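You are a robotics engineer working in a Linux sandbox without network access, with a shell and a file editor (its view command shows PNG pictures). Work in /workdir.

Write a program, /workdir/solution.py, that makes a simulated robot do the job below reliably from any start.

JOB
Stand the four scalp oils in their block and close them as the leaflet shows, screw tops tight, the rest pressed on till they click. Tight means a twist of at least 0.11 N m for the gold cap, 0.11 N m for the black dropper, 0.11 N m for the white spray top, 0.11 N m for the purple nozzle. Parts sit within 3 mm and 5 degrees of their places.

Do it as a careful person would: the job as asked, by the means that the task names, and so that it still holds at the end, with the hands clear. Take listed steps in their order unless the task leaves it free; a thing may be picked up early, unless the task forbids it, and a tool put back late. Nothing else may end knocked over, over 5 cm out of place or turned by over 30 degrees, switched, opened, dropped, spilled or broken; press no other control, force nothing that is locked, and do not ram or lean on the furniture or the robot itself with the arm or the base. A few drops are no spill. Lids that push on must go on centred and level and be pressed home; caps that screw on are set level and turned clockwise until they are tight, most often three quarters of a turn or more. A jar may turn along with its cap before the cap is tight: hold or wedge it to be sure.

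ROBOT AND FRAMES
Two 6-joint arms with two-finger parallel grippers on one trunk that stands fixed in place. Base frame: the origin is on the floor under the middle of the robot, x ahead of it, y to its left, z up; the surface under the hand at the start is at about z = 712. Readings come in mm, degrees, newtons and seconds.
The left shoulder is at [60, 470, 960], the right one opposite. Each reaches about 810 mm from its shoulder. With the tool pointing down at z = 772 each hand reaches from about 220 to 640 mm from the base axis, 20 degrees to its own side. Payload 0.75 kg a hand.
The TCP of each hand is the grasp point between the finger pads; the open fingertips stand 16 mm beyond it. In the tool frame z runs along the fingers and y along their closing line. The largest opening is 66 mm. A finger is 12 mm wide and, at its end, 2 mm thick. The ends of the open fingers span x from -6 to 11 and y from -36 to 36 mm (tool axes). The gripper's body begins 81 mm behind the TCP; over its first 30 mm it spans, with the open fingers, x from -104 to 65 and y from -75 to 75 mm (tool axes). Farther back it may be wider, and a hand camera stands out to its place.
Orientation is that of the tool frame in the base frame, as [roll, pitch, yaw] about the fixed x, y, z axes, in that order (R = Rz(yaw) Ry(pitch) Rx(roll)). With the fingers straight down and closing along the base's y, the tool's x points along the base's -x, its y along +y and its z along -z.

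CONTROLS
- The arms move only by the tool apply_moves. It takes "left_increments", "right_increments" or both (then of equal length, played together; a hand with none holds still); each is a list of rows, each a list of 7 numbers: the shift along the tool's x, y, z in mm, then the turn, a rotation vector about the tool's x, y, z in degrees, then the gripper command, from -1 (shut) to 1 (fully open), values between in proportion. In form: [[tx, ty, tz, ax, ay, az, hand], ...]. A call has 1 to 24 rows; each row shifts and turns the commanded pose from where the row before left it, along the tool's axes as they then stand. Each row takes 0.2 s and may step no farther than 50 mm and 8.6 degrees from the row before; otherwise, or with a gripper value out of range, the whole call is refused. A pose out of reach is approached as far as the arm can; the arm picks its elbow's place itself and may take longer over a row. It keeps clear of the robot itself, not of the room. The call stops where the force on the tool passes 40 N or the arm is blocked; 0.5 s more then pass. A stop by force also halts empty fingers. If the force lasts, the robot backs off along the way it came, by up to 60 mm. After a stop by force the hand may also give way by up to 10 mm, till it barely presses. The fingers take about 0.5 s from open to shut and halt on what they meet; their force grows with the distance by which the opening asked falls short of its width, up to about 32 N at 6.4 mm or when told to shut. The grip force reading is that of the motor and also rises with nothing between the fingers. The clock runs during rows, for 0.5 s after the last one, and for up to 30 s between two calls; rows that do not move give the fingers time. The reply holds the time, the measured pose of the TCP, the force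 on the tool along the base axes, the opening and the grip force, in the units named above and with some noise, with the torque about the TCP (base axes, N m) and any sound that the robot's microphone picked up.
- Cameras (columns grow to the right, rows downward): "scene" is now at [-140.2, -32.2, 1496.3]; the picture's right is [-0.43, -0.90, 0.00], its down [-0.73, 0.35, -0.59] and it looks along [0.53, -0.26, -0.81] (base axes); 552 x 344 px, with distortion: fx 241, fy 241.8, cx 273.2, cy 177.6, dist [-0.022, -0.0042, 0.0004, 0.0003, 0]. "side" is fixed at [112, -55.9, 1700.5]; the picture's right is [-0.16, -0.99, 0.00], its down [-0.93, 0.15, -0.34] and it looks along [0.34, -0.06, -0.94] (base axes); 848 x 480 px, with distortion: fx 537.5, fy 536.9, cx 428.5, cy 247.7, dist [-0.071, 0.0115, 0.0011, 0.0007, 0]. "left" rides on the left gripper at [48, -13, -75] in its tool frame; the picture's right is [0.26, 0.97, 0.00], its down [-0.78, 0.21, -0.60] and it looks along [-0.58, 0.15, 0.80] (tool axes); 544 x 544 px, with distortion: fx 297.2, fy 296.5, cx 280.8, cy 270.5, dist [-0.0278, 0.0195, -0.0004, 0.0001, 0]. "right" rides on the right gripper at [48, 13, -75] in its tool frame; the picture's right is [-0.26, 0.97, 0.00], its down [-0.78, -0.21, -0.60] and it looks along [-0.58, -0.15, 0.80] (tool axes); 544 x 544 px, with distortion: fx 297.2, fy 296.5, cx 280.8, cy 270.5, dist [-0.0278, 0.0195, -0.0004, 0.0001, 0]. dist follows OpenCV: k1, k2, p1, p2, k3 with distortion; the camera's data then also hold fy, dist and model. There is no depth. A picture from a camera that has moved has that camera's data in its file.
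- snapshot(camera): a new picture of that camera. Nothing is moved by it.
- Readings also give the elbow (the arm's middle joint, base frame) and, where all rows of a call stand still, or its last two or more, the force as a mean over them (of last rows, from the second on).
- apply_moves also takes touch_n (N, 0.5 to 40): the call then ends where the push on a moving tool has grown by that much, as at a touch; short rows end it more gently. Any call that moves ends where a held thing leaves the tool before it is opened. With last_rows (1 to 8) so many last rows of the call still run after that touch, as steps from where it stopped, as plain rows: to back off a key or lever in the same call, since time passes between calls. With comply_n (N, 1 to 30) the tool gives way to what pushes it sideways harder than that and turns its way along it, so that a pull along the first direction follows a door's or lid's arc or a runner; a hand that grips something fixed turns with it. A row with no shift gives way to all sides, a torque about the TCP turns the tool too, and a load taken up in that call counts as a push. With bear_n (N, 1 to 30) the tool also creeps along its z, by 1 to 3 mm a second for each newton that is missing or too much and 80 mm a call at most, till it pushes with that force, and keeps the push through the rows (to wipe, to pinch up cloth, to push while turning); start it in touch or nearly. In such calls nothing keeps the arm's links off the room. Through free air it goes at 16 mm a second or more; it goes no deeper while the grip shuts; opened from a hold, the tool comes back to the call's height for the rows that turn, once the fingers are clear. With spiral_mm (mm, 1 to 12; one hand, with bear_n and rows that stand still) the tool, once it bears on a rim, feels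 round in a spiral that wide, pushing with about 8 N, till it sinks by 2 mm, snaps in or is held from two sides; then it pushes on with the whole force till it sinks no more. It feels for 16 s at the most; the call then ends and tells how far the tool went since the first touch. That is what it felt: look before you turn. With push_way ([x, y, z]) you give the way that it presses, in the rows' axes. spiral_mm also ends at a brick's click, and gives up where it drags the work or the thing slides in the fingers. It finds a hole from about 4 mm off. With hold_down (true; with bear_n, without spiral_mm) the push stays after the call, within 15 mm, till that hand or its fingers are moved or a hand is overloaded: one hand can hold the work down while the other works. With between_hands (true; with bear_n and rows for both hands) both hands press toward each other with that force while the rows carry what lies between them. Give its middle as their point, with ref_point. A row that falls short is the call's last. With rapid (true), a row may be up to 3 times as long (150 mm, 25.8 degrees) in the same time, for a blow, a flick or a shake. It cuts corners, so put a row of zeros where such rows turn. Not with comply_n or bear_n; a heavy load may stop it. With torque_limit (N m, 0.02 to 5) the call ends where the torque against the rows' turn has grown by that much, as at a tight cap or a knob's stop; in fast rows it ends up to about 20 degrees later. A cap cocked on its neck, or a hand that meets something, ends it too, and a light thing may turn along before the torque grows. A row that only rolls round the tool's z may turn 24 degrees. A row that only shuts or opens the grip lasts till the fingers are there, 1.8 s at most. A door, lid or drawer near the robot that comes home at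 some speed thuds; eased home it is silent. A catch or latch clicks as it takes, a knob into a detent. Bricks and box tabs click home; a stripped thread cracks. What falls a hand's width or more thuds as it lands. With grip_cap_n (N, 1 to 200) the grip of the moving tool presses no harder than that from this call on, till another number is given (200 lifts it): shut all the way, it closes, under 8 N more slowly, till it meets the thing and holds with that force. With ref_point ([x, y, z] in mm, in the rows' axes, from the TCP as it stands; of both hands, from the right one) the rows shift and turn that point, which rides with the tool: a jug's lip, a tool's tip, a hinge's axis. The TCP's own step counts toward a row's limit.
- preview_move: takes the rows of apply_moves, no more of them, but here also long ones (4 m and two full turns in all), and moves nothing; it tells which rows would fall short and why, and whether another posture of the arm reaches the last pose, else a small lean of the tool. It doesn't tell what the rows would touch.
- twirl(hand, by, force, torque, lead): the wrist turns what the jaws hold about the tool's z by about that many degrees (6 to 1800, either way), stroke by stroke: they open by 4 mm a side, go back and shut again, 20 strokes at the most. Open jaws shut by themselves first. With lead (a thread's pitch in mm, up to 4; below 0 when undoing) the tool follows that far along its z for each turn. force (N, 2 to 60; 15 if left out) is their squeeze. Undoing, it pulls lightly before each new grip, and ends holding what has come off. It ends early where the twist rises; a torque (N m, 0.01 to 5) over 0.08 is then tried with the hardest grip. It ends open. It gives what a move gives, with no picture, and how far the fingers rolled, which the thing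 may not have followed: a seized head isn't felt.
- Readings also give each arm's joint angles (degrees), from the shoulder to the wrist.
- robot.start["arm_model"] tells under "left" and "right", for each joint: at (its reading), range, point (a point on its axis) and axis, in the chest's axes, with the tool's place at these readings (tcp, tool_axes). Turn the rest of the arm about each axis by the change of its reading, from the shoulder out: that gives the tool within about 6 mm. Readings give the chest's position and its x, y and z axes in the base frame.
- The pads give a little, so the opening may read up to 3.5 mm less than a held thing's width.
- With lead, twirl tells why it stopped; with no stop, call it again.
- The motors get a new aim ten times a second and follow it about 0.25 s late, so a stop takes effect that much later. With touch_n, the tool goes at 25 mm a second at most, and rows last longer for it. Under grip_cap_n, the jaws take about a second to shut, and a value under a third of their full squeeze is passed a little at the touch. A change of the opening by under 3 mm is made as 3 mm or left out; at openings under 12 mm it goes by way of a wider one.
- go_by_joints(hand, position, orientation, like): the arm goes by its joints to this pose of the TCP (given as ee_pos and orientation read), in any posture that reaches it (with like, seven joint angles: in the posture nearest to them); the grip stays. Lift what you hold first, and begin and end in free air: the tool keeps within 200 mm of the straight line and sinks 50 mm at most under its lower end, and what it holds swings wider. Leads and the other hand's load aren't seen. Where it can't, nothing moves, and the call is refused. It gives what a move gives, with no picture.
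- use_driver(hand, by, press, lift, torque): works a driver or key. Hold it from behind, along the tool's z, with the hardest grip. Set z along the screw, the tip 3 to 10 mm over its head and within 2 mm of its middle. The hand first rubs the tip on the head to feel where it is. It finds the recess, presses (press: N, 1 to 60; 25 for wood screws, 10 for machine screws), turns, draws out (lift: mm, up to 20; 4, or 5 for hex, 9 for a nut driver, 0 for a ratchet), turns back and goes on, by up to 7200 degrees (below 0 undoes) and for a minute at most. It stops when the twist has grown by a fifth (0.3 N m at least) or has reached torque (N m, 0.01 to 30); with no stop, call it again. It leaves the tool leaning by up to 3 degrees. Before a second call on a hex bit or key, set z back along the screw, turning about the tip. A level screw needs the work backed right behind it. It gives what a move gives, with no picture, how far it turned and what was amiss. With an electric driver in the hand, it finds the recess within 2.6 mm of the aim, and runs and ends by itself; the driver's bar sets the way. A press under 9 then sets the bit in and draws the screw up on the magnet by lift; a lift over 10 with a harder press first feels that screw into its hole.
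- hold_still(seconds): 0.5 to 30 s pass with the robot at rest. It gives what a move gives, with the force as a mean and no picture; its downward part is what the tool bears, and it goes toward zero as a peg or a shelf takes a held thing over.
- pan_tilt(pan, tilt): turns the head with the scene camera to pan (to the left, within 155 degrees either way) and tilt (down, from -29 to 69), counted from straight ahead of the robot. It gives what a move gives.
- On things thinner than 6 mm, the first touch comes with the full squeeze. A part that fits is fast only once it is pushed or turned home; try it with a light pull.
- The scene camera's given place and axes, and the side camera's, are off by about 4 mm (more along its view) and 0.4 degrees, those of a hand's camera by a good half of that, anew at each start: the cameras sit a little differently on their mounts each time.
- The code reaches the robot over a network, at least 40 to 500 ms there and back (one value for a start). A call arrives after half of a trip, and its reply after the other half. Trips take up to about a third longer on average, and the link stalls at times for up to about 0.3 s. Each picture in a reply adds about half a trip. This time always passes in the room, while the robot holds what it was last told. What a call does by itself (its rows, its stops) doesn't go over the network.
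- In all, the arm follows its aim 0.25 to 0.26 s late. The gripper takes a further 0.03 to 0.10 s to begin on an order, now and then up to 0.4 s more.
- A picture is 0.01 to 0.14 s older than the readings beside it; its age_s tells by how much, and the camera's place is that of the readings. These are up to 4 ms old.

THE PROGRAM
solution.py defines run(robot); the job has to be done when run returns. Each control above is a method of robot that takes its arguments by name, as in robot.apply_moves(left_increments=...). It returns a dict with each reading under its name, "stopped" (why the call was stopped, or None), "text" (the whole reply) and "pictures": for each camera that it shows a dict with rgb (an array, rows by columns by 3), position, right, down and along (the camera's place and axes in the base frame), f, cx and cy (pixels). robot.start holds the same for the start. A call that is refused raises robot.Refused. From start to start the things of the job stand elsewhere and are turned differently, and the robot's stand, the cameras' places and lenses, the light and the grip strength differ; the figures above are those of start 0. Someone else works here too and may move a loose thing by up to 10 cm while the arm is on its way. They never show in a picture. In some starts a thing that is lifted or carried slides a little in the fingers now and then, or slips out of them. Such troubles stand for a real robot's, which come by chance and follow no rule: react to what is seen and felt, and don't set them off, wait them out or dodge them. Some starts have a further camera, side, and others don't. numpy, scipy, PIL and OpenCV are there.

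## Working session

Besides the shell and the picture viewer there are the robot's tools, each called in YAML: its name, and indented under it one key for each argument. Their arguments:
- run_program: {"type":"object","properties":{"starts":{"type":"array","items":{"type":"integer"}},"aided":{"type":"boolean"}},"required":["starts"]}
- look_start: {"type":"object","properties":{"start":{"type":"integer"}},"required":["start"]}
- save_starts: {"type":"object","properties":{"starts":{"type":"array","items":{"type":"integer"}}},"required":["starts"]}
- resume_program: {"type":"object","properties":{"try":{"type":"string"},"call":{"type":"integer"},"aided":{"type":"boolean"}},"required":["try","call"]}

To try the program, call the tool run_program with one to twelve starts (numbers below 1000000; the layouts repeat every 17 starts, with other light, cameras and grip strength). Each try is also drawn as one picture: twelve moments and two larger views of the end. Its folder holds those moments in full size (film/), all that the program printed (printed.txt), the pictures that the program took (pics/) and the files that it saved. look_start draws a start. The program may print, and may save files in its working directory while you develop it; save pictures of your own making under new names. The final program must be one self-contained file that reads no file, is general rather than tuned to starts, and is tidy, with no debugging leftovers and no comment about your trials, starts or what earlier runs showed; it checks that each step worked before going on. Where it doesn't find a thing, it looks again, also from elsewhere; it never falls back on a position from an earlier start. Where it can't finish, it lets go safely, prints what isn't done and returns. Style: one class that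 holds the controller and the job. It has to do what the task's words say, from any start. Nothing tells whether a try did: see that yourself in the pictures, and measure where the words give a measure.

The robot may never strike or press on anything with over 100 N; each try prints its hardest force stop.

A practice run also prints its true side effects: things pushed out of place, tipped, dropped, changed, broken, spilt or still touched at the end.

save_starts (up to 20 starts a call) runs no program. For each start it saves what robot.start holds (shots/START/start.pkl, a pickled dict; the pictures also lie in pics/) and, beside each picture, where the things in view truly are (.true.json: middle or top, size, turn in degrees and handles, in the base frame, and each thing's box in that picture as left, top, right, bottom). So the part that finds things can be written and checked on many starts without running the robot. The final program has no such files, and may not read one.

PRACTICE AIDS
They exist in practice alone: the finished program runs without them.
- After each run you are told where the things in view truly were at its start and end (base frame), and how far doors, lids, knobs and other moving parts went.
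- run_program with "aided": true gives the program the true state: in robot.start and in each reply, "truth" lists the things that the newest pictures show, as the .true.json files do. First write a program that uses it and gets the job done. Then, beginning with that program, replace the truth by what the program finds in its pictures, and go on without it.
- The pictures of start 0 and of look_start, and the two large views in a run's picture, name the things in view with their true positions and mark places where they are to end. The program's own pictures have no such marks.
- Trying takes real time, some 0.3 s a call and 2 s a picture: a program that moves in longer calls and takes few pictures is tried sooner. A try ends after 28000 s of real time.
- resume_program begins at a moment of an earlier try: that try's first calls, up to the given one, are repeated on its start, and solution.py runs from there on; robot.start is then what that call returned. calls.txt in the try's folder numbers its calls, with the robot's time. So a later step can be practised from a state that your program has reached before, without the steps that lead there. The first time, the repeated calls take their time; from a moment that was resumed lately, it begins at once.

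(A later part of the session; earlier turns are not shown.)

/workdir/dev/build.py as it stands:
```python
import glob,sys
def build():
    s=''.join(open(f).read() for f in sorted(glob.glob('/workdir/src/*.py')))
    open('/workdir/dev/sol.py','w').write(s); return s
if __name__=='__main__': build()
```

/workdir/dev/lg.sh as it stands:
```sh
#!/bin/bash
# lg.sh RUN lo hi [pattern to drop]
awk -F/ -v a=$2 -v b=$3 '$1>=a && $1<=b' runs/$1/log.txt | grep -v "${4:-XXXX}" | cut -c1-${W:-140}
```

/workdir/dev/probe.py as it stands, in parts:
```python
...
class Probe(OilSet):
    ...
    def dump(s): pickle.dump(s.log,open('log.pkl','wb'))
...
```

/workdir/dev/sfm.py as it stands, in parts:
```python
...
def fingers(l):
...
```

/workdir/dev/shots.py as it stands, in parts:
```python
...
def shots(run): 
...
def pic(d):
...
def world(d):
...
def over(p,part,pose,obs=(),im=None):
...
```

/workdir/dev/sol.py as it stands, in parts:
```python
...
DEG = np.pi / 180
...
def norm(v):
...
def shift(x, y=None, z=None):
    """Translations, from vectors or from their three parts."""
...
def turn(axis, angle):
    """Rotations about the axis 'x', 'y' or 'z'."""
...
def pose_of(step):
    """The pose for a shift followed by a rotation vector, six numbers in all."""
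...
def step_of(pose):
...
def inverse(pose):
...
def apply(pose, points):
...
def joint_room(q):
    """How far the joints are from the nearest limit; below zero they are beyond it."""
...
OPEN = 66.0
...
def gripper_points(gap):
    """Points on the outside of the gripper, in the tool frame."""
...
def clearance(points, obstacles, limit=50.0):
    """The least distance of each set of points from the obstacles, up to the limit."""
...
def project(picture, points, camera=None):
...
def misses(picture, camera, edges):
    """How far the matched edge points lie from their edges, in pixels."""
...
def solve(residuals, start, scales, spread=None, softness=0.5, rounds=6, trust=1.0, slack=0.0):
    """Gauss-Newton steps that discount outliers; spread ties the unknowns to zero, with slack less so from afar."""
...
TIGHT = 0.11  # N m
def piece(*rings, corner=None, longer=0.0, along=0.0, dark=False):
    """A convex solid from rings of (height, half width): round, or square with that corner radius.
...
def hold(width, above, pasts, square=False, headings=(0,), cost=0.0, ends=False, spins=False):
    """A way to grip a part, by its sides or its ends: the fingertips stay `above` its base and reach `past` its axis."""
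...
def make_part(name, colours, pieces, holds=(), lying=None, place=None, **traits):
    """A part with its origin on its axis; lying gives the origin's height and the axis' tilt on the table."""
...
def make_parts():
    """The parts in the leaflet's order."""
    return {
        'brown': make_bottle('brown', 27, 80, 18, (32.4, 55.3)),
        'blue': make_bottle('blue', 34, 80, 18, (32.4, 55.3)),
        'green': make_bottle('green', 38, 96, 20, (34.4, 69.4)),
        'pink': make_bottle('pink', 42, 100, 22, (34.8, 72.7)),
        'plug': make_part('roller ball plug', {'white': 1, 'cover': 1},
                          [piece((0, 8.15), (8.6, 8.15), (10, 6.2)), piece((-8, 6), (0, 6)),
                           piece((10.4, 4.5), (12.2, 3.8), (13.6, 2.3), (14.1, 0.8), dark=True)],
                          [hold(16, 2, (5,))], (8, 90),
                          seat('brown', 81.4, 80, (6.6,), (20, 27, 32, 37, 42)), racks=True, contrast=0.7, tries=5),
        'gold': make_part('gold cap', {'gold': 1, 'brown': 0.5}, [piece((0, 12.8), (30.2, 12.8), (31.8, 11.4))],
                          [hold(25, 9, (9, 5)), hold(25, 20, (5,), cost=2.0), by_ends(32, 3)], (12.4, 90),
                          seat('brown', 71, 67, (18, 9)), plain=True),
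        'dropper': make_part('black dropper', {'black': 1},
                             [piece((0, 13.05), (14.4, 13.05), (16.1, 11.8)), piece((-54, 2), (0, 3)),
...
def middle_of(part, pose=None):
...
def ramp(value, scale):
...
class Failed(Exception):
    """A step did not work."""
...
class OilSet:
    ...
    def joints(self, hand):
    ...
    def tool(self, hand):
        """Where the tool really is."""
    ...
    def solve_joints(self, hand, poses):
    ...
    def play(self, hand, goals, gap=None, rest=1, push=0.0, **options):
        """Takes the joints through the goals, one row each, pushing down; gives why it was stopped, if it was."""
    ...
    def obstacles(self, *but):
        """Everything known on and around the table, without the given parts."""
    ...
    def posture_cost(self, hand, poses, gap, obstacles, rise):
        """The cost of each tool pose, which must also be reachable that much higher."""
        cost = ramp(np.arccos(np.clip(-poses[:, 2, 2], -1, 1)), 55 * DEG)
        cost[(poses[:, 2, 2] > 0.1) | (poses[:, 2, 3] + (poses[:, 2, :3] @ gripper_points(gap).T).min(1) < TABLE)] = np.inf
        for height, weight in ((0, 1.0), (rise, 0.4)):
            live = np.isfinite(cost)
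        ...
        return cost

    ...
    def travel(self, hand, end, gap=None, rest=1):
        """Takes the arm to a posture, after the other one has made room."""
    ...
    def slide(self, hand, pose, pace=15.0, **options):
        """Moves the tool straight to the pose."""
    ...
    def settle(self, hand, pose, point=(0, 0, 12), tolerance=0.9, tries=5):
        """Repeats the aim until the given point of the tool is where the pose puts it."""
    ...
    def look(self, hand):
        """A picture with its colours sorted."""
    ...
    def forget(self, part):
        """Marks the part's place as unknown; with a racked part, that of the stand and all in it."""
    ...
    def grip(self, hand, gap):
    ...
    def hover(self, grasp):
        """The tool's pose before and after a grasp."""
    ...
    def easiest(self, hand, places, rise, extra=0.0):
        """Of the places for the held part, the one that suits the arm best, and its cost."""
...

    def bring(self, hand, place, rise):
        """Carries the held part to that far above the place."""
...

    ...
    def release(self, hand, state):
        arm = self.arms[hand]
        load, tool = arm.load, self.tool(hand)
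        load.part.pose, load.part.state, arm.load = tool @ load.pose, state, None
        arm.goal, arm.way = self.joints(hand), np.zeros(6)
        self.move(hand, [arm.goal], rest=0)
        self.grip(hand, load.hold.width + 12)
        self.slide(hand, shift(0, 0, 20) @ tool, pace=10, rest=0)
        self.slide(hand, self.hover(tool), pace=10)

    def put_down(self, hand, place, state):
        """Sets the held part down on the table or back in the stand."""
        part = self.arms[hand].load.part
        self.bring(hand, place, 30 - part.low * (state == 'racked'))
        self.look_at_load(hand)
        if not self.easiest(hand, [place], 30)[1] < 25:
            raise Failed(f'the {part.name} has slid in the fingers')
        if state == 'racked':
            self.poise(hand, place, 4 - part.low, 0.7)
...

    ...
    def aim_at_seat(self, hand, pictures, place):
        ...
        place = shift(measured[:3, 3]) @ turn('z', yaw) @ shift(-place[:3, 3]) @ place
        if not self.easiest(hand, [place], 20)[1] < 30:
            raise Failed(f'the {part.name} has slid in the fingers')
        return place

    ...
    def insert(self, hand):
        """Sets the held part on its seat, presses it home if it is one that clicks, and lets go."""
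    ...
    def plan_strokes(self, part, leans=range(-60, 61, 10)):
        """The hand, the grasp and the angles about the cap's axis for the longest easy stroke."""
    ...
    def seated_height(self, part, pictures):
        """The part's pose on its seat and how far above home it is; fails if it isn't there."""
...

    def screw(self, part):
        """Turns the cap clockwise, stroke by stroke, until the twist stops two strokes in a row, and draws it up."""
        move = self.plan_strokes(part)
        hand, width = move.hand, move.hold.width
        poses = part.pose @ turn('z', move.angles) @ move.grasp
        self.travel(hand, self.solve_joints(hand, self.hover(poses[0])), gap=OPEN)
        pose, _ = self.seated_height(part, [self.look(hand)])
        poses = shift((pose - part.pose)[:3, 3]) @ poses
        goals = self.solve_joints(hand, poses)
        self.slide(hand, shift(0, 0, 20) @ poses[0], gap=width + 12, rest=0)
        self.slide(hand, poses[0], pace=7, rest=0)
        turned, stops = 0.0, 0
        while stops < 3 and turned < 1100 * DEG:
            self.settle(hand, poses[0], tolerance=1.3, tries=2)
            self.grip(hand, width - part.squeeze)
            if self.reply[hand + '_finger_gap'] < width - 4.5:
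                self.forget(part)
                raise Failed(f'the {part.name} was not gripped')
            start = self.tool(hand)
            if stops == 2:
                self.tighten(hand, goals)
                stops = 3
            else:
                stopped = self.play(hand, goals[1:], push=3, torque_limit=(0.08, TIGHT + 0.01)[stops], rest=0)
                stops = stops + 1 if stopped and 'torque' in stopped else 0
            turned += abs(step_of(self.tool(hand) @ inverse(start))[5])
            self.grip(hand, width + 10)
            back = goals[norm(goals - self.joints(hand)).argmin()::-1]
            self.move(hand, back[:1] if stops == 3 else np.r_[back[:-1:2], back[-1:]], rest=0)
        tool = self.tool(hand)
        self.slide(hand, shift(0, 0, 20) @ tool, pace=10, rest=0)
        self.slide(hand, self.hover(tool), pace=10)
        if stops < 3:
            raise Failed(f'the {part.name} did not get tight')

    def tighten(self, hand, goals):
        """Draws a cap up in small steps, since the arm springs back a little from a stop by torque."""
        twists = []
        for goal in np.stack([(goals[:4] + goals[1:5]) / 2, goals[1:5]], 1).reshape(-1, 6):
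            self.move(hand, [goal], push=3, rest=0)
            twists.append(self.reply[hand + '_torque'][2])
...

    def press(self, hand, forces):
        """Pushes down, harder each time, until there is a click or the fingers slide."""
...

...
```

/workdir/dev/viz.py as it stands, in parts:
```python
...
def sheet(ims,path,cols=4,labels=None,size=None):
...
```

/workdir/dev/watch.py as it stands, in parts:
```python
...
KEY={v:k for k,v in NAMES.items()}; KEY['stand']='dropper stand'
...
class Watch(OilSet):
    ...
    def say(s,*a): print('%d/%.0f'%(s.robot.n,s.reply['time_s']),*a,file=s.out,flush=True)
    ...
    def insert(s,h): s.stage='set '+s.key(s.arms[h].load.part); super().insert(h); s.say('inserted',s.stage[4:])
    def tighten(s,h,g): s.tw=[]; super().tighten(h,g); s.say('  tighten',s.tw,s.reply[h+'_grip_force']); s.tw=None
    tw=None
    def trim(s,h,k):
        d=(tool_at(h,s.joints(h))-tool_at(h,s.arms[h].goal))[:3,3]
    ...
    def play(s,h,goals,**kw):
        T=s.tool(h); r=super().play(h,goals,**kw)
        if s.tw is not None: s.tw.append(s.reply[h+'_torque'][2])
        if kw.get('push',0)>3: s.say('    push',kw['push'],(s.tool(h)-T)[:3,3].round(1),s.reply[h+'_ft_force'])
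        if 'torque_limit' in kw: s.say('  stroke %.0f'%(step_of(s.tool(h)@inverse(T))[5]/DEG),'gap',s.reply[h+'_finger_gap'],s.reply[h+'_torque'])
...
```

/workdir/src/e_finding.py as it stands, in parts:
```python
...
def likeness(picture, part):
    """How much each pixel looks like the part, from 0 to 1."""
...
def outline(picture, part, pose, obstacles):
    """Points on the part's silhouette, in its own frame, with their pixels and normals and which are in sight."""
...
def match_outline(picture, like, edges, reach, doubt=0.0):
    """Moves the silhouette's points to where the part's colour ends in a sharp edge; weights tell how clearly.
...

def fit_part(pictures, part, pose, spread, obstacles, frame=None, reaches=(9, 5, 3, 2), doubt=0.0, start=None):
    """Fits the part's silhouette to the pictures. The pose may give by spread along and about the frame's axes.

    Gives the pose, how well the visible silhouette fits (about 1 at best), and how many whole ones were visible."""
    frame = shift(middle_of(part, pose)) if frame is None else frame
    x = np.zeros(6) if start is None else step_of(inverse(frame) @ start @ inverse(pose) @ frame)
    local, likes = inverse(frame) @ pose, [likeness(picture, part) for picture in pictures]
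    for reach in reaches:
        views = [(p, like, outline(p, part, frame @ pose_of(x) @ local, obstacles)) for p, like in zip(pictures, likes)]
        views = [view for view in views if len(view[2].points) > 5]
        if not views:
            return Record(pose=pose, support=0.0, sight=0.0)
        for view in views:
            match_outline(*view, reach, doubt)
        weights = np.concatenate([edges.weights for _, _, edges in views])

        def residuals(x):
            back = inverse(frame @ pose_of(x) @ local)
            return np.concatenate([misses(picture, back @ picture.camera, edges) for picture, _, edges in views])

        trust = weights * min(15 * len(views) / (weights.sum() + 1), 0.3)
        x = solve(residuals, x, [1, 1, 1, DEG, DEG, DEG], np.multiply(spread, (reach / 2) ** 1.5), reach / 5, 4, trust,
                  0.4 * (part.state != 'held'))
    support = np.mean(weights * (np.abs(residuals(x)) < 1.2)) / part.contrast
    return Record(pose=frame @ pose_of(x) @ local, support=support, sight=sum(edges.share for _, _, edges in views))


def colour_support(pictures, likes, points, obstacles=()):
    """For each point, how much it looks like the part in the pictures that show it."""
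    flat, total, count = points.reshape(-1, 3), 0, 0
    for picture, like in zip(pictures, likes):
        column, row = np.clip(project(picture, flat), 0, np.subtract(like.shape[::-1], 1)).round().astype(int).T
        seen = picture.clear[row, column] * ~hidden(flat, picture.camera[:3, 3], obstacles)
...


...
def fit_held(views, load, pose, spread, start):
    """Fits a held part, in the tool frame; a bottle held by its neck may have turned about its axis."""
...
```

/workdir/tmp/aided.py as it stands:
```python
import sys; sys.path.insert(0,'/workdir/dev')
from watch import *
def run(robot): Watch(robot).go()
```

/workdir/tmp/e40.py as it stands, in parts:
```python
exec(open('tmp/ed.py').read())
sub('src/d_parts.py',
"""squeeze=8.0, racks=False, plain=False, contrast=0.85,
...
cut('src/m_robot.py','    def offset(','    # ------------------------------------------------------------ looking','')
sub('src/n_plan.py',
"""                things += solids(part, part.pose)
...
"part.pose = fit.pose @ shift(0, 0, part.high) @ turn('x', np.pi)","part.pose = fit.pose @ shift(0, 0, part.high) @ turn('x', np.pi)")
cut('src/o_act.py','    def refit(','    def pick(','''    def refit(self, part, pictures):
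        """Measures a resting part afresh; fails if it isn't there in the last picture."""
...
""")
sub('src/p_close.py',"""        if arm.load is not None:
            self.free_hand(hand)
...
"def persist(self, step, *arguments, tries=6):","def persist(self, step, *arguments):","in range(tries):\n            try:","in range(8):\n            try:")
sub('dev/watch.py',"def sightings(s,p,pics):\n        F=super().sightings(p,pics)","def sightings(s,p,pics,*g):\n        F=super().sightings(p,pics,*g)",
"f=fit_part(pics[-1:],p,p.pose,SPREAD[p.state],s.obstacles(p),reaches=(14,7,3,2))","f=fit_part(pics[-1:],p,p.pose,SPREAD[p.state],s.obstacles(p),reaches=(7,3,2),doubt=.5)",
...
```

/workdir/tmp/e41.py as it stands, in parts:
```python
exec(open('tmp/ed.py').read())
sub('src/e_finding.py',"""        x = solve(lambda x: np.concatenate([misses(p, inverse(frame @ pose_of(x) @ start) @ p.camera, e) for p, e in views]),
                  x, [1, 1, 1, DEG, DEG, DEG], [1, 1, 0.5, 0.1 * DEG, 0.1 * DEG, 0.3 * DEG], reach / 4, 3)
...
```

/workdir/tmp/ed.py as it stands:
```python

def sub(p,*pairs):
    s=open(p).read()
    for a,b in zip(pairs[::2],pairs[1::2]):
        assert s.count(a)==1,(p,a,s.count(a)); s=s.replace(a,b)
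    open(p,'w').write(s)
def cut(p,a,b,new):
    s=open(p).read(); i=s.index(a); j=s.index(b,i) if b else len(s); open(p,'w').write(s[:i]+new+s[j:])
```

```bash
cd /workdir; cat > tmp/e42.py <<'E'
exec(open('tmp/ed.py').read())
cut('src/e_finding.py','def fit_part(','def colour_support','''def fit_part(pictures, part, pose, spread, obstacles, frame=None, reaches=(9, 5, 3, 2), doubt=0.0, start=None):
    """Fits the part's silhouette to the pictures. The pose may give by spread along and about the frame's axes.

    Gives the pose, how well the visible silhouette fits (about 1 at best), and how many whole ones were visible.
    A seventh unknown lets the silhouette swell or shrink a little, as it does with blur."""
    frame, held = shift(middle_of(part, pose)) if frame is None else frame, part.state == 'held'
    x = np.r_[step_of(inverse(frame) @ (pose if start is None else start) @ inverse(pose) @ frame), 0]
    local, likes = inverse(frame) @ pose, [likeness(picture, part) for picture in pictures]
    for reach in reaches:
        views = [(p, like, outline(p, part, frame @ pose_of(x[:6]) @ local, obstacles)) for p, like in zip(pictures, likes)]
        views = [view for view in views if len(view[2].points) > 5]
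        if not views:
            return Record(pose=pose, support=0.0, sight=0.0)
        for view in views:
            match_outline(*view, reach, doubt)
        weights = np.concatenate([edges.weights for _, _, edges in views])

        def residuals(x):
            back = inverse(frame @ pose_of(x[:6]) @ local)
            return np.concatenate([misses(picture, back @ picture.camera, edges) for picture, _, edges in views]) + x[6]

        trust = weights * min(15 * len(views) ** (HELD if held else 1) / (weights.sum() + 1), 0.3)
        x = solve(residuals, x, [1, 1, 1, DEG, DEG, DEG, 1], np.r_[np.multiply(spread, (reach / 2) ** 1.5), SWELL], reach / 5, 4,
                  trust, 0.0 if held else 0.4)
    support = np.mean(weights * (np.abs(residuals(x)) < 1.2)) / part.contrast
    return Record(pose=frame @ pose_of(x[:6]) @ local, support=support, sight=sum(edges.share for _, _, edges in views))


HELD, SWELL = 1, 0.01


''')
E
python3 tmp/e42.py; python3 dev/build.py; cat > tmp/t36.py <<'E'
import sys; sys.path.insert(0,'/workdir/dev')
from shots import *
G=fit_part.__globals__; VAR=[(1,.01),(0,.01),(1,.3),(.5,.3),(.5,.6)]
rows=[]
for run in sys.argv[1:]:
    S=shots(run); blk=[x['seen']['marble bottle block'] for x in S.values() if 'marble bottle block' in x['seen']][-1]
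    seqs=[]; prev=False
    for n,d in S.items():
        if d['load'] and d['stage'].startswith('set'):
            if not prev: seqs.append([])
            seqs[-1].append(d)
        prev=bool(d['load'])
    for seq in seqs:
        seq=[d for d in seq if np.allclose(d['load'][2],seq[0]['load'][2])][:5]
        k=seq[0]['load'][0]; s=world(seq[0]); part=s.parts[k]; P=[pic(d) for d in seq]; d=seq[-1]; t=d['seen'].get(KEY[k])
        if not t: continue
        W=s.block@inverse(shift(*blk['centre'][:2],746)); c=apply(W,np.array([t['centre']]))[0]; mid=np.array([0,0,(part.low+part.high)/2,1])
        load=Record(part=part,hold=part.holds[1] if part.period==90 and P[0].gap<23 else part.holds[0]); taken=d['load'][2]
        V=[Record(**{**vars(p),'camera':inverse(p.tool)@p.camera}) for p in P]; out=[(P[-1].tool@taken@mid)[:3]-c]
        for G['HELD'],G['SWELL'] in VAR:
            pose=taken
            for i in range(len(V)): pose=fit_held(V[max(0,i-3):i+1],load,taken,'held',pose).pose
            out.append((P[-1].tool@pose@mid)[:3]-c)
        rows.append((k,out))
pickle.dump(rows,open('tmp/rows_%s.pkl'%sys.argv[1],'wb'))
E
python3 tmp/t36.py 028_start35 028_start36 028_start37 028_start38 027_start41 & python3 tmp/t36.py 028_start40 028_start44 028_start45 028_start46 027_start34; wait; python3 - <<'E'
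import pickle,glob,numpy as np
R=sum([pickle.load(open(f,'rb')) for f in glob.glob('tmp/rows_*.pkl')],[])
for k in dict.fromkeys(r[0] for r in R):
    E=np.linalg.norm(np.array([r[1] for r in R if r[0]==k])[...,:2],axis=-1); print('%8s %d'%(k,len(E)),E.mean(0).round(2),E.max(0).round(1))
E=np.linalg.norm(np.array([r[1] for r in R])[...,:2],axis=-1); print(E.mean(0).round(2))
E
```

```text
   brown 10 [0.46 0.61 0.56 0.59 0.58 0.58] [1.  1.1 1.  1.1 1.1 1.1]
    blue 12 [0.86 0.71 0.64 0.7  0.69 0.69] [2.  1.4 1.4 1.4 1.3 1.3]
   green 10 [0.74 0.55 0.55 0.56 0.56 0.56] [1.6 1.  0.9 1.  1.  1. ]
    pink 10 [0.8  0.68 0.66 0.69 0.67 0.68] [1.4 1.  1.  1.  1.  1. ]
    plug 11 [0.52 1.75 0.72 1.57 1.14 1.09] [1.  2.8 1.4 2.5 1.9 1.9]
    gold 10 [1.67 1.01 1.26 1.23 1.2  1.36] [4.  3.7 3.7 3.7 3.7 3.7]
 dropper 10 [1.22 0.97 0.95 0.92 0.92 0.92] [1.9 1.5 1.6 1.2 1.3 1.3]
   spray 10 [0.9  0.77 0.75 0.72 0.7  0.69] [1.5 1.5 1.6 1.1 1.1 1. ]
   cover 10 [0.86 0.8  0.76 0.89 0.84 0.92] [1.4 1.5 1.2 1.2 1.2 1.2]
  nozzle 11 [0.89 0.57 0.54 0.5  0.51 0.51] [1.8 1.6 1.6 1.4 1.5 1.4]
     tip 10 [1.14 0.99 0.94 1.01 0.95 0.96] [2.9 1.9 1.6 1.9 1.9 2.1]
[0.91 0.86 0.75 0.85 0.8  0.81]
```

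```bash
cd /workdir; cat > tmp/e43.py <<'E'
exec(open('tmp/ed.py').read())
cut('src/e_finding.py','def fit_part(','def colour_support','''def fit_part(pictures, part, pose, spread, obstacles, frame=None, reaches=(9, 5, 3, 2), doubt=0.0, start=None):
    """Fits the part's silhouette to the pictures. The pose may give by spread along and about the frame's axes.

    Gives the pose, how well the visible silhouette fits (about 1 at best), and how many whole ones were visible.
    Views of a held part are all from one side, so together they count as one."""
    frame, held = shift(middle_of(part, pose)) if frame is None else frame, part.state == 'held'
    x = np.zeros(6) if start is None else step_of(inverse(frame) @ start @ inverse(pose) @ frame)
    local, likes = inverse(frame) @ pose, [likeness(picture, part) for picture in pictures]
    for reach in reaches:
        views = [(p, like, outline(p, part, frame @ pose_of(x) @ local, obstacles)) for p, like in zip(pictures, likes)]
        views = [view for view in views if len(view[2].points) > 5]
        if not views:
            return Record(pose=pose, support=0.0, sight=0.0)
        for view in views:
            match_outline(*view, reach, doubt)
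        weights = np.concatenate([edges.weights for _, _, edges in views])

        def residuals(x):
            back = inverse(frame @ pose_of(x) @ local)
            return np.concatenate([misses(picture, back @ picture.camera, edges) for picture, _, edges in views])

        trust = weights * min(15 * (1 if held else len(views)) / (weights.sum() + 1), 0.3)
        x = solve(residuals, x, [1, 1, 1, DEG, DEG, DEG], np.multiply(spread, (reach / 2) ** 1.5), reach / 5, 4, trust,
                  0.0 if held else 0.4)
    support = np.mean(weights * (np.abs(residuals(x)) < 1.2)) / part.contrast
    return Record(pose=frame @ pose_of(x) @ local, support=support, sight=sum(edges.share for _, _, edges in views))


''')
E
python3 tmp/e43.py; python3 dev/build.py; grep -a -A4 "picked gap 2[345]" runs/028*/log.txt | grep load | awk '{print}' | head -0; for r in runs/028*; do n=$(grep -a "plan gold.* set " $r/log.txt | tail -1); echo $r $n; m=${n%%/*}; dev/lg.sh $(basename $r) $m $((m+60)) | grep "load\|sink" | sed -n '4p;5p'; done; cat > tmp/t37.py <<'E'
import sys; sys.path.insert(0,'/workdir/dev')
from shots import *
ims=[];L=[]
for run in ('028_start35','028_start36','028_start37','028_start38','028_start40','028_start44','028_start45','028_start46'):
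    S=shots(run); d=[d for d in S.values() if d['stage']=='set plug'][2]; p=pic(d); s=world(d); part=s.parts['plug']
    im=over(p,part,p.tool@d['load'][2]); u=project(p,(p.tool@d['load'][2]@[0,0,3,1])[None,:3])[0]*2
    ims.append(cv2.getRectSubPix(im,(200,200),tuple(map(float,u)))); L.append(run[-2:])
viz.sheet(ims,'/workdir/tmp/a.png',4,L,size=400)
E
python3 tmp/t37.py
```

```text
runs/028_start35 408/796 plan gold left lean 50 w 25 set [495. 184. 791.] cost 5.4 0.1s
428/828   load s0.83 [2.1 0.4 0.5]  err [0.2 0.2 0.9] tilt 1/0 
431/833   load s0.80 [2.1 0.4 0.4]  err [0.1 0.5 0.2] tilt 0/1 
runs/028_start36 542/775 plan gold left lean 60 w 25 set [442. 237. 791.] cost 5.9 0.1s
559/800   load s0.80 [-0.6 -0.3 -0.1]  err [0.2 0.  0.1] tilt 0/1 
563/803   load s0.73 [-0.6 -0.3  0. ]  err [-0.1 -0.1 -0.3] tilt 0/1 
runs/028_start37 521/742 plan gold left lean 50 w 25 set [448. 285. 791.] cost 5.6 0.1s
537/765   load s0.82 [ 0.2 -0.6  0.7]  err [-0.6  0.1 -0.4] tilt 0/0 
541/769   load s0.85 [ 0.2 -0.6  0.7]  err [-0.  -0.1 -0.4] tilt 0/1 
runs/028_start38 397/634 plan gold left lean 50 w 25 set [501. 191. 791.] cost 6.3 0.2s
413/657   load s0.80 [ 1.5 -0.1  0.3]  err [ 0.7  0.5 -0.2] tilt 1/0 
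416/660   load s0.82 [ 1.5 -0.1  0.3]  err [ 0.3 -0.4 -0.1] tilt 0/1 
runs/028_start40 425/720 plan gold left lean 50 w 25 set [493. 134. 791.] cost 5.6 0.1s
442/746   load s0.76 [ 0.3 -0.9  0.5]  err [ 0.2  0.4 -0. ] tilt 1/1 
446/751   load s0.76 [ 0.3 -0.9  0.5]  err [-0.4  0.1  0.2] tilt 0/1 
runs/028_start44 410/671 plan gold left lean 50 w 25 set [447. 186. 791.] cost 5.4 0.1s
425/694   load s0.87 [ 0.3 -0.9  0.4]  err [0.7 0.1 0.6] tilt 1/0 
428/698   load s0.87 [ 0.3 -0.9  0.5]  err [ 0.3 -0.5  0.5] tilt 0/1 
runs/028_start45 450/732 plan gold right lean 50 w 25 set [444. 87. 791.] cost 5.6 0.1s
472/763   load s0.59 [0.5 0.6 2. ]  err [-0.   0.7 -0.1] tilt 2/0 
475/767   load s0.75 [0.6 0.9 3.6]  err [0.5 0.9 0.9] tilt 2/2 
runs/028_start46 389/655 plan gold left lean -65 w 25 set [445. 240. 791.] cost 5.8 0.2s
408/681   load s0.96 [ 0.4 -1.   0.7]  err [ 1.  -0.4  0.1] tilt 1/1 
412/685   load s0.95 [ 0.4 -0.9  0.8]  err [0.9 0.1 1. ] tilt 0/0 
```

View /workdir/tmp/a.png

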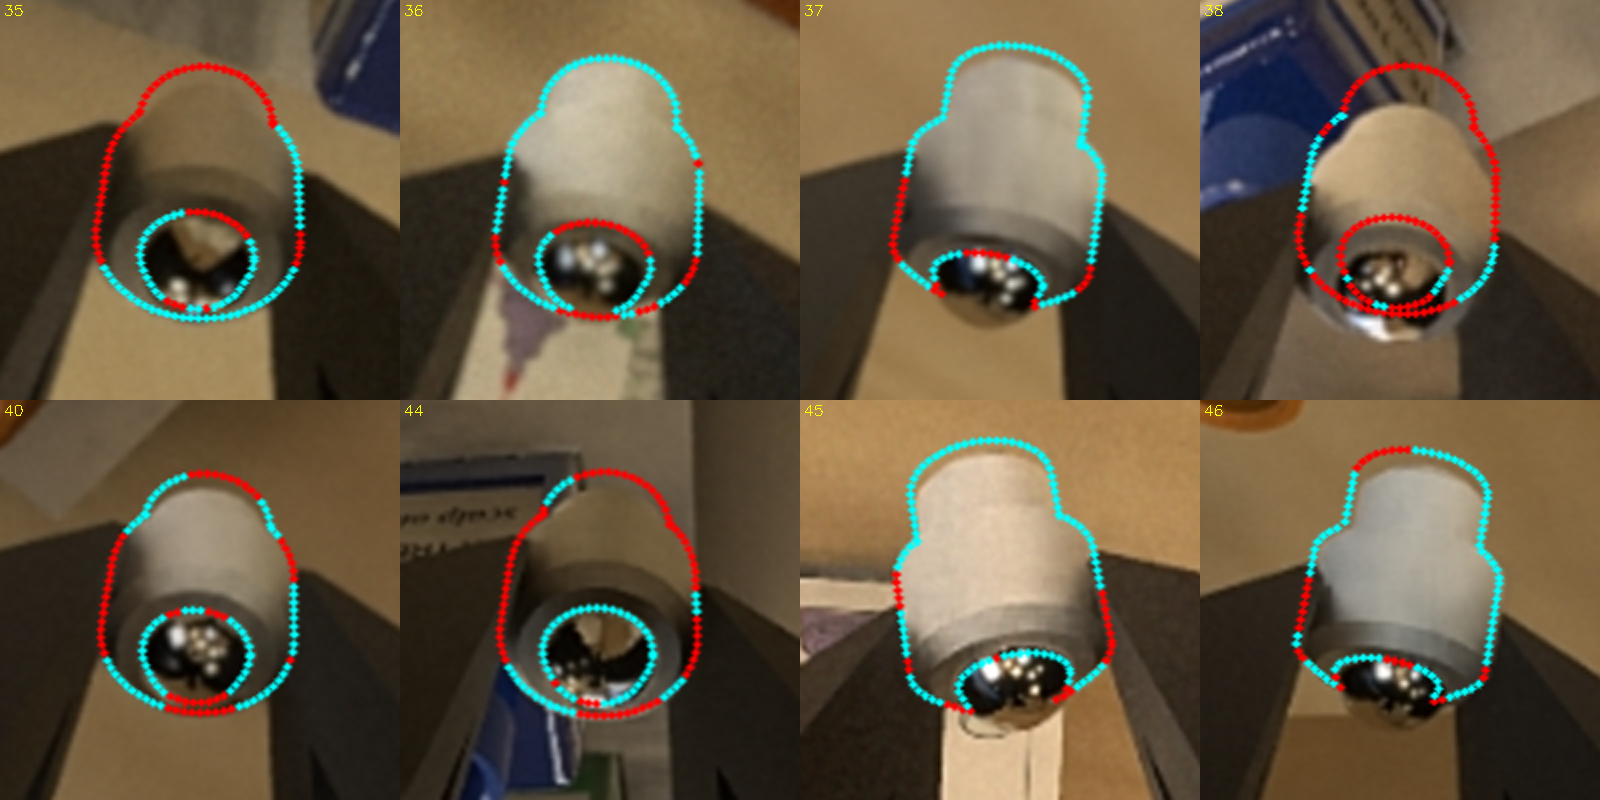

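```bash
cd /workdir; cat > tmp/t38.py <<'E'
import sys; sys.path.insert(0,'/workdir/dev')
from shots import *
data=[]
for run in ('028_start35','028_start36','028_start37','028_start38','028_start40','028_start44','028_start45','028_start46','027_start41','027_start43','027_start34'):
    S=shots(run); blk=[x['seen']['marble bottle block'] for x in S.values() if 'marble bottle block' in x['seen']][-1]
    seq=[d for d in S.values() if d['stage']=='set plug'][:4]; d=seq[-1]; W=d['block']@inverse(shift(*blk['centre'][:2],746)); P=[pic(d) for d in seq]
    data.append(([Record(**{**vars(p),'camera':inverse(p.tool)@p.camera}) for p in P],d['load'][2],apply(inverse(P[-1].tool)@W,np.array([d['seen'][KEY['plug']]['centre']]))[0]))
    del S
for stem in ([(-8,6),(0,6)],[(-8,5.2),(-7,6),(0,6)],[(-8,4.8),(-6.5,6),(0,6)],[(-8,4.3),(-6,6),(0,6)],[(-8,5),(0,6.2)],[(-8,4.8),(-6.5,5.8),(0,5.8)]):
  for r in (8.15,7.95):
    part=make_part('p',{'white':1,'cover':1},[piece((0,r),(8.6,r),(10,6.2)),piece(*stem),piece((10.4,4.5),(12.2,3.8),(13.6,2.3),(14.1,0.8),dark=True)],contrast=.7); part.state='held'
    E=[];sup=[]
    for V,taken,c in data:
        f=fit_held(V,Record(part=part,hold=hold(1,1,1)),taken,'slid',taken); E.append((f.pose@[0,0,3,1])[:3]-c); sup.append(f.support)
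    E=np.array(E); print(stem,r,E.mean(0).round(2),E.std(0).round(2),'%.3f'%np.mean(sup))
E
python3 tmp/t38.py
```

```text
[(-8, 6), (0, 6)] 8.15 [-0.69  0.42  0.64] [0.52 0.35 0.91] 0.791
[(-8, 6), (0, 6)] 7.95 [-0.53  0.42  0.28] [0.67 0.35 1.01] 0.779
[(-8, 5.2), (-7, 6), (0, 6)] 8.15 [-0.49  0.38  0.57] [0.33 0.32 0.82] 0.930
[(-8, 5.2), (-7, 6), (0, 6)] 7.95 [-0.24  0.37  0.12] [0.46 0.31 0.94] 0.872
[(-8, 4.8), (-6.5, 6), (0, 6)] 8.15 [-0.31  0.35  0.4 ] [0.28 0.3  0.73] 0.961
[(-8, 4.8), (-6.5, 6), (0, 6)] 7.95 [-0.05  0.34 -0.13] [0.32 0.29 0.78] 0.925
[(-8, 4.3), (-6, 6), (0, 6)] 8.15 [-0.08  0.32  0.16] [0.28 0.27 0.64] 0.976
[(-8, 4.3), (-6, 6), (0, 6)] 7.95 [ 0.22  0.29 -0.52] [0.27 0.28 0.68] 0.966
[(-8, 5), (0, 6.2)] 8.15 [-0.17  0.31  0.14] [0.3  0.28 0.78] 0.875
[(-8, 5), (0, 6.2)] 7.95 [ 0.13  0.31 -0.4 ] [0.36 0.3  0.91] 0.834
[(-8, 4.8), (-6.5, 5.8), (0, 5.8)] 8.15 [-0.16  0.32  0.15] [0.28 0.28 0.69] 0.962
[(-8, 4.8), (-6.5, 5.8), (0, 5.8)] 7.95 [ 0.11  0.31 -0.41] [0.28 0.29 0.77] 0.945
```

```bash
cd /workdir; cat > tmp/e44.py <<'E'
exec(open('tmp/ed.py').read())
sub('src/d_parts.py',"piece((-8, 6), (0, 6)),","piece((-8, 4.3), (-6, 6), (0, 6)),")
sub('src/e_finding.py',"15 * (1 if held else len(views))","15 * len(views) ** (0.5 if held else 1)",
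"so together they count as one.","so together they count for less.")
sub('src/n_plan.py',"""        cost = ramp(np.arccos(np.clip(-poses[:, 2, 2], -1, 1)), 55 * DEG)
        cost[(poses[:, 2, 2] > 0.1) |""","""        cost = ramp(np.arccos(np.clip(-poses[:, 2, 2], -1, 1)), 55 * DEG) + ramp(poses[:, 2, 2] - 0.05, 0.07)
        cost[(poses[:, 2, 2] > 0.3) |""")
sub('src/o_act.py',"""    def bring(""","""    def check_reach(self, hand, place):
        \"\"\"Fails if the arm cannot put the held part on the place as it now sits in the fingers.\"\"\"
        load = self.arms[hand].load
        tool = place @ inverse(load.pose)
        room = clearance(apply(tool, gripper_points(load.hold.width)), self.obstacles())
        if room < 0 or joint_room(self.solve_joints(hand, tool)) < -DEG:
            raise Failed(f'the {load.part.name} has slid in the fingers')

    def bring(""",
"""        if not self.easiest(hand, [place], 30)[1] < 25:
            raise Failed(f'the {part.name} has slid in the fingers')
""","""        self.check_reach(hand, place)
""",
"""        if not self.easiest(hand, [place], 20)[1] < 30:
            raise Failed(f'the {part.name} has slid in the fingers')
""","""        self.check_reach(hand, place)
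""")
cut('src/p_close.py',"    def screw(","    def press(",'''    def screw(self, part):
        """Turns the cap clockwise, stroke by stroke, until the twist stops two strokes in a row, and draws it up."""
        move = self.plan_strokes(part)
        hand, width = move.hand, move.hold.width
        poses = part.pose @ turn('z', move.angles) @ move.grasp
        self.travel(hand, self.solve_joints(hand, self.hover(poses[0])), gap=OPEN)
        pose, _ = self.seated_height(part, [self.look(hand)])
        poses = shift((pose - part.pose)[:3, 3]) @ poses
        goals = self.solve_joints(hand, poses)
        self.slide(hand, shift(0, 0, 20) @ poses[0], gap=width + 12, rest=0)
        self.slide(hand, poses[0], pace=7, rest=0)
        stops, twist, friction = 0, 0.0, None
        for _ in range(int(640 * DEG / np.ptp(move.angles)) + 7):
            self.settle(hand, poses[0], tolerance=1.3, tries=2)
            if stops >= 2 and friction is None:
                friction = self.turn_slowly(hand, goals)
                self.turn_back(hand, goals, width)
            self.grip(hand, width - part.squeeze)
            if self.reply[hand + '_finger_gap'] < width - 4.5:
                self.forget(part)
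                raise Failed(f'the {part.name} was not gripped')
            if stops >= 2:
                twist, stops = np.sort(self.turn_slowly(hand, goals) - friction)[-3], 1
            else:
                stopped = self.play(hand, goals[1:], push=3, torque_limit=(0.08, TIGHT + 0.01)[stops], rest=0)
                stops = stops + 1 if stopped and 'torque' in stopped else 0
            self.turn_back(hand, goals, width)
            if twist >= TIGHT:
                break
        self.withdraw(hand)
        if twist < TIGHT:
            raise Failed(f'the {part.name} did not get tight')

    def turn_slowly(self, hand, goals):
        """Turns 30 degrees in small steps and gives the twist after each; on a tight cap the pads slide."""
        twists = []
        for goal in np.stack([(goals[:4] + goals[1:5]) / 2, goals[1:5]], 1).reshape(-1, 6):
            self.move(hand, [goal], push=3, rest=0)
            twists.append(self.reply[hand + '_torque'][2])
        return np.array(twists)

    def turn_back(self, hand, goals, width):
        """Opens the fingers and goes back to the start of the stroke."""
        self.grip(hand, width + 10)
        back = goals[norm(goals - self.joints(hand)).argmin()::-1]
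        self.move(hand, np.r_[back[:-1:2], back[-1:]], rest=0)

''')
sub('src/o_act.py',"""        self.grip(hand, load.hold.width + 12)
        self.slide(hand, shift(0, 0, 20) @ tool, pace=10, rest=0)
        self.slide(hand, self.hover(tool), pace=10)
""","""        self.grip(hand, load.hold.width + 12)
        self.withdraw(hand)

    def withdraw(self, hand):
        \"\"\"Lifts the open fingers off a part.\"\"\"
        tool = self.tool(hand)
        self.slide(hand, shift(0, 0, 20) @ tool, pace=10, rest=0)
        self.slide(hand, self.hover(tool), pace=10)
""","""        load, tool = arm.load, self.tool(hand)
        load.part.pose, load.part.state, arm.load = tool @ load.pose, state, None
""","""        load, arm.load = arm.load, None
        load.part.pose, load.part.state = self.tool(hand) @ load.pose, state
""")
sub('dev/watch.py',"    def tighten(s,h,g): s.tw=[]; super().tighten(h,g); s.say('  tighten',s.tw,s.reply[h+'_grip_force']); s.tw=None\n    tw=None\n",
"    def turn_slowly(s,h,g): r=super().turn_slowly(h,g); s.say('  tighten',r.tolist(),s.reply[h+'_grip_force']); return r\n",
"        if s.tw is not None: s.tw.append(s.reply[h+'_torque'][2])\n","")
E
python3 tmp/e44.py; python3 dev/build.py; cp dev/sol.py solution.py; python3 -c "import solution"
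```

```text
(no output)
```

run_program:
  starts: [47,48]

```text
start 47: the program ran to its end; ended at 1291 s after 868 calls; force stops 0; side effects: none; picture: runs/030_start47/film.png
truly, at the start (base frame, mm): brown square bottle middle [535.0, 103.0, 752.0], turned -131.0 degrees; blue square bottle middle [301.0, 85.0, 752.0], turned -147.0 degrees; green square bottle middle [461.0, 175.0, 760.0], turned -141.0 degrees; pink square bottle middle [420.0, 277.0, 762.0], turned 115.0 degrees; roller ball plug middle [500.0, -212.0, 795.0], turned 7.0 degrees; gold cap middle [297.0, -183.0, 724.0], turned 161.0 degrees; black dropper middle [507.0, -266.0, 787.0], turned 7.0 degrees; white spray top middle [514.0, -321.0, 776.0], turned 7.0 degrees; clear spray cover middle [360.0, 88.0, 724.0], turned -36.0 degrees; purple nozzle middle [413.0, -270.0, 723.0], turned 164.0 degrees; red tip cap middle [272.0, -44.0, 719.0], turned 25.0 degrees; dropper stand middle [507.0, -266.0, 752.0], turned -83.0 degrees; marble bottle block middle [446.0, -10.0, 729.0], turned -90.0 degrees; brass leg middle [296.0, -500.0, 765.0], turned 0.0 degrees; leaflet middle [712.0, -85.0, 845.0], turned -83.0 degrees
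truly, at the end (base frame, mm): brown square bottle middle [446.0, 86.0, 760.0], turned 178.0 degrees; blue square bottle middle [446.0, 24.0, 760.0], turned 178.0 degrees; green square bottle middle [446.0, -40.0, 768.0], turned 88.0 degrees; pink square bottle middle [446.0, -106.0, 770.0], turned -2.0 degrees; roller ball plug middle [446.0, 86.0, 803.0], turned 113.0 degrees; gold cap middle [446.0, 86.0, 803.0], turned -71.0 degrees; black dropper middle [446.0, 24.0, 782.0], turned -27.0 degrees; white spray top middle [446.0, -40.0, 787.0], turned 102.0 degrees; clear spray cover middle [446.0, -40.0, 832.0], turned -54.0 degrees; purple nozzle middle [446.0, -106.0, 831.0], turned -52.0 degrees; red tip cap middle [446.0, -106.0, 850.0], turned 54.0 degrees; brass leg middle [296.0, -500.0, 765.0], turned 0.0 degrees; brass leg middle [296.0, -550.0, 765.0], turned 0.0 degrees; brass leg middle [296.0, -600.0, 765.0], turned 0.0 degrees; brass leg middle [296.0, -650.0, 765.0], turned 0.0 degrees; leg block middle [296.0, -575.0, 722.0], turned -90.0 degrees
All four oils stand closed in their block.

start 48: the program ran to its end; ended at 1270 s after 877 calls; force stops 0; side effects: none; picture: runs/030_start48/film.png
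truly, at the start (base frame, mm): brown square bottle middle [351.0, 214.0, 752.0], turned 101.0 degrees; blue square bottle middle [600.0, 207.0, 752.0], turned -97.0 degrees; green square bottle middle [337.0, 286.0, 760.0], turned -103.0 degrees; pink square bottle middle [374.0, 396.0, 762.0], turned -134.0 degrees; roller ball plug middle [439.0, -114.0, 795.0], turned -17.0 degrees; gold cap middle [319.0, -141.0, 724.0], turned 163.0 degrees; black dropper middle [423.0, -166.0, 787.0], turned -17.0 degrees; white spray top middle [407.0, -219.0, 776.0], turned -17.0 degrees; clear spray cover middle [545.0, 123.0, 724.0], turned 104.0 degrees; purple nozzle middle [338.0, 147.0, 723.0], turned 92.0 degrees; red tip cap middle [362.0, 58.0, 719.0], turned -28.0 degrees; marble bottle block middle [446.0, 140.0, 729.0], turned -90.0 degrees; dropper stand middle [423.0, -166.0, 752.0], turned -107.0 degrees; leaflet middle [758.0, 173.0, 845.0], turned -86.0 degrees; brass leg middle [296.0, -350.0, 765.0], turned 0.0 degrees; brass leg middle [296.0, -400.0, 765.0], turned 0.0 degrees
truly, at the end (base frame, mm): brown square bottle middle [446.0, 236.0, 760.0], turned 88.0 degrees; blue square bottle middle [446.0, 174.0, 760.0], turned -92.0 degrees; green square bottle middle [446.0, 110.0, 768.0], turned 179.0 degrees; pink square bottle middle [446.0, 44.0, 770.0], turned -91.0 degrees; roller ball plug middle [446.0, 236.0, 803.0], turned -60.0 degrees; gold cap middle [446.0, 236.0, 803.0], turned -19.0 degrees; black dropper middle [446.0, 174.0, 782.0], turned -117.0 degrees; white spray top middle [446.0, 110.0, 787.0], turned -137.0 degrees; clear spray cover middle [446.0, 110.0, 832.0], turned 94.0 degrees; purple nozzle middle [446.0, 44.0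, 831.0], turned -70.0 degrees; red tip cap middle [446.0, 44.0, 850.0], turned 95.0 degrees; brass leg middle [296.0, -500.0, 765.0], turned 0.0 degrees; brass leg middle [296.0, -450.0, 765.0], turned 0.0 degrees; brass leg middle [296.0, -400.0, 765.0], turned 0.0 degrees; brass leg middle [296.0, -350.0, 765.0], turned 0.0 degrees; leg block middle [296.0, -425.0, 722.0], turned -90.0 degrees
All four oils stand closed in their block.
```

View /workdir/runs/030_start47/film.png

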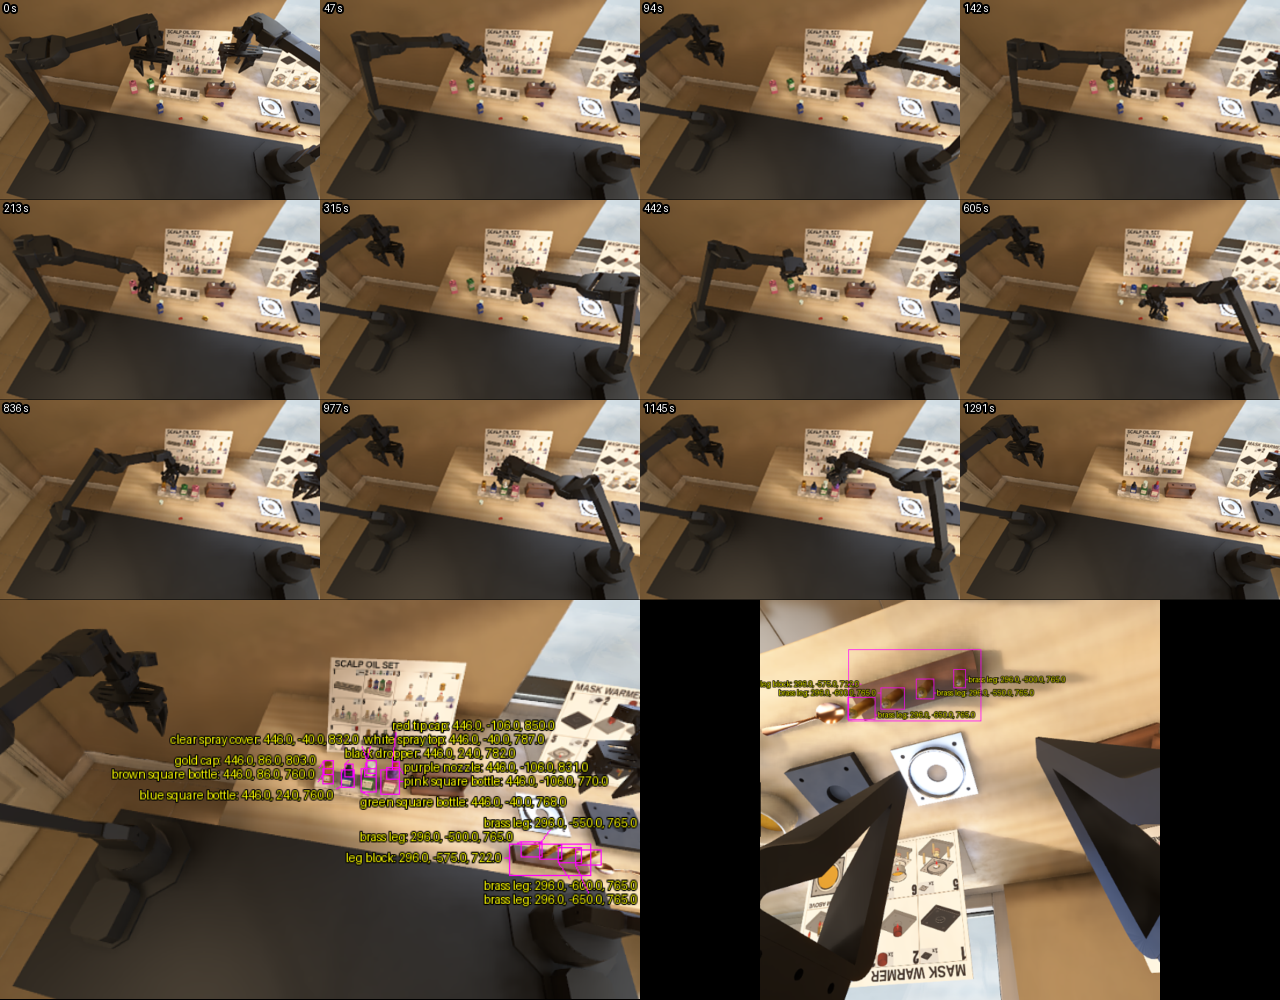

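```bash
cd /workdir; cp dev/sol.py tmp/good_030.py; cp tmp/aided.py solution.py
```

```text
(no output)
```

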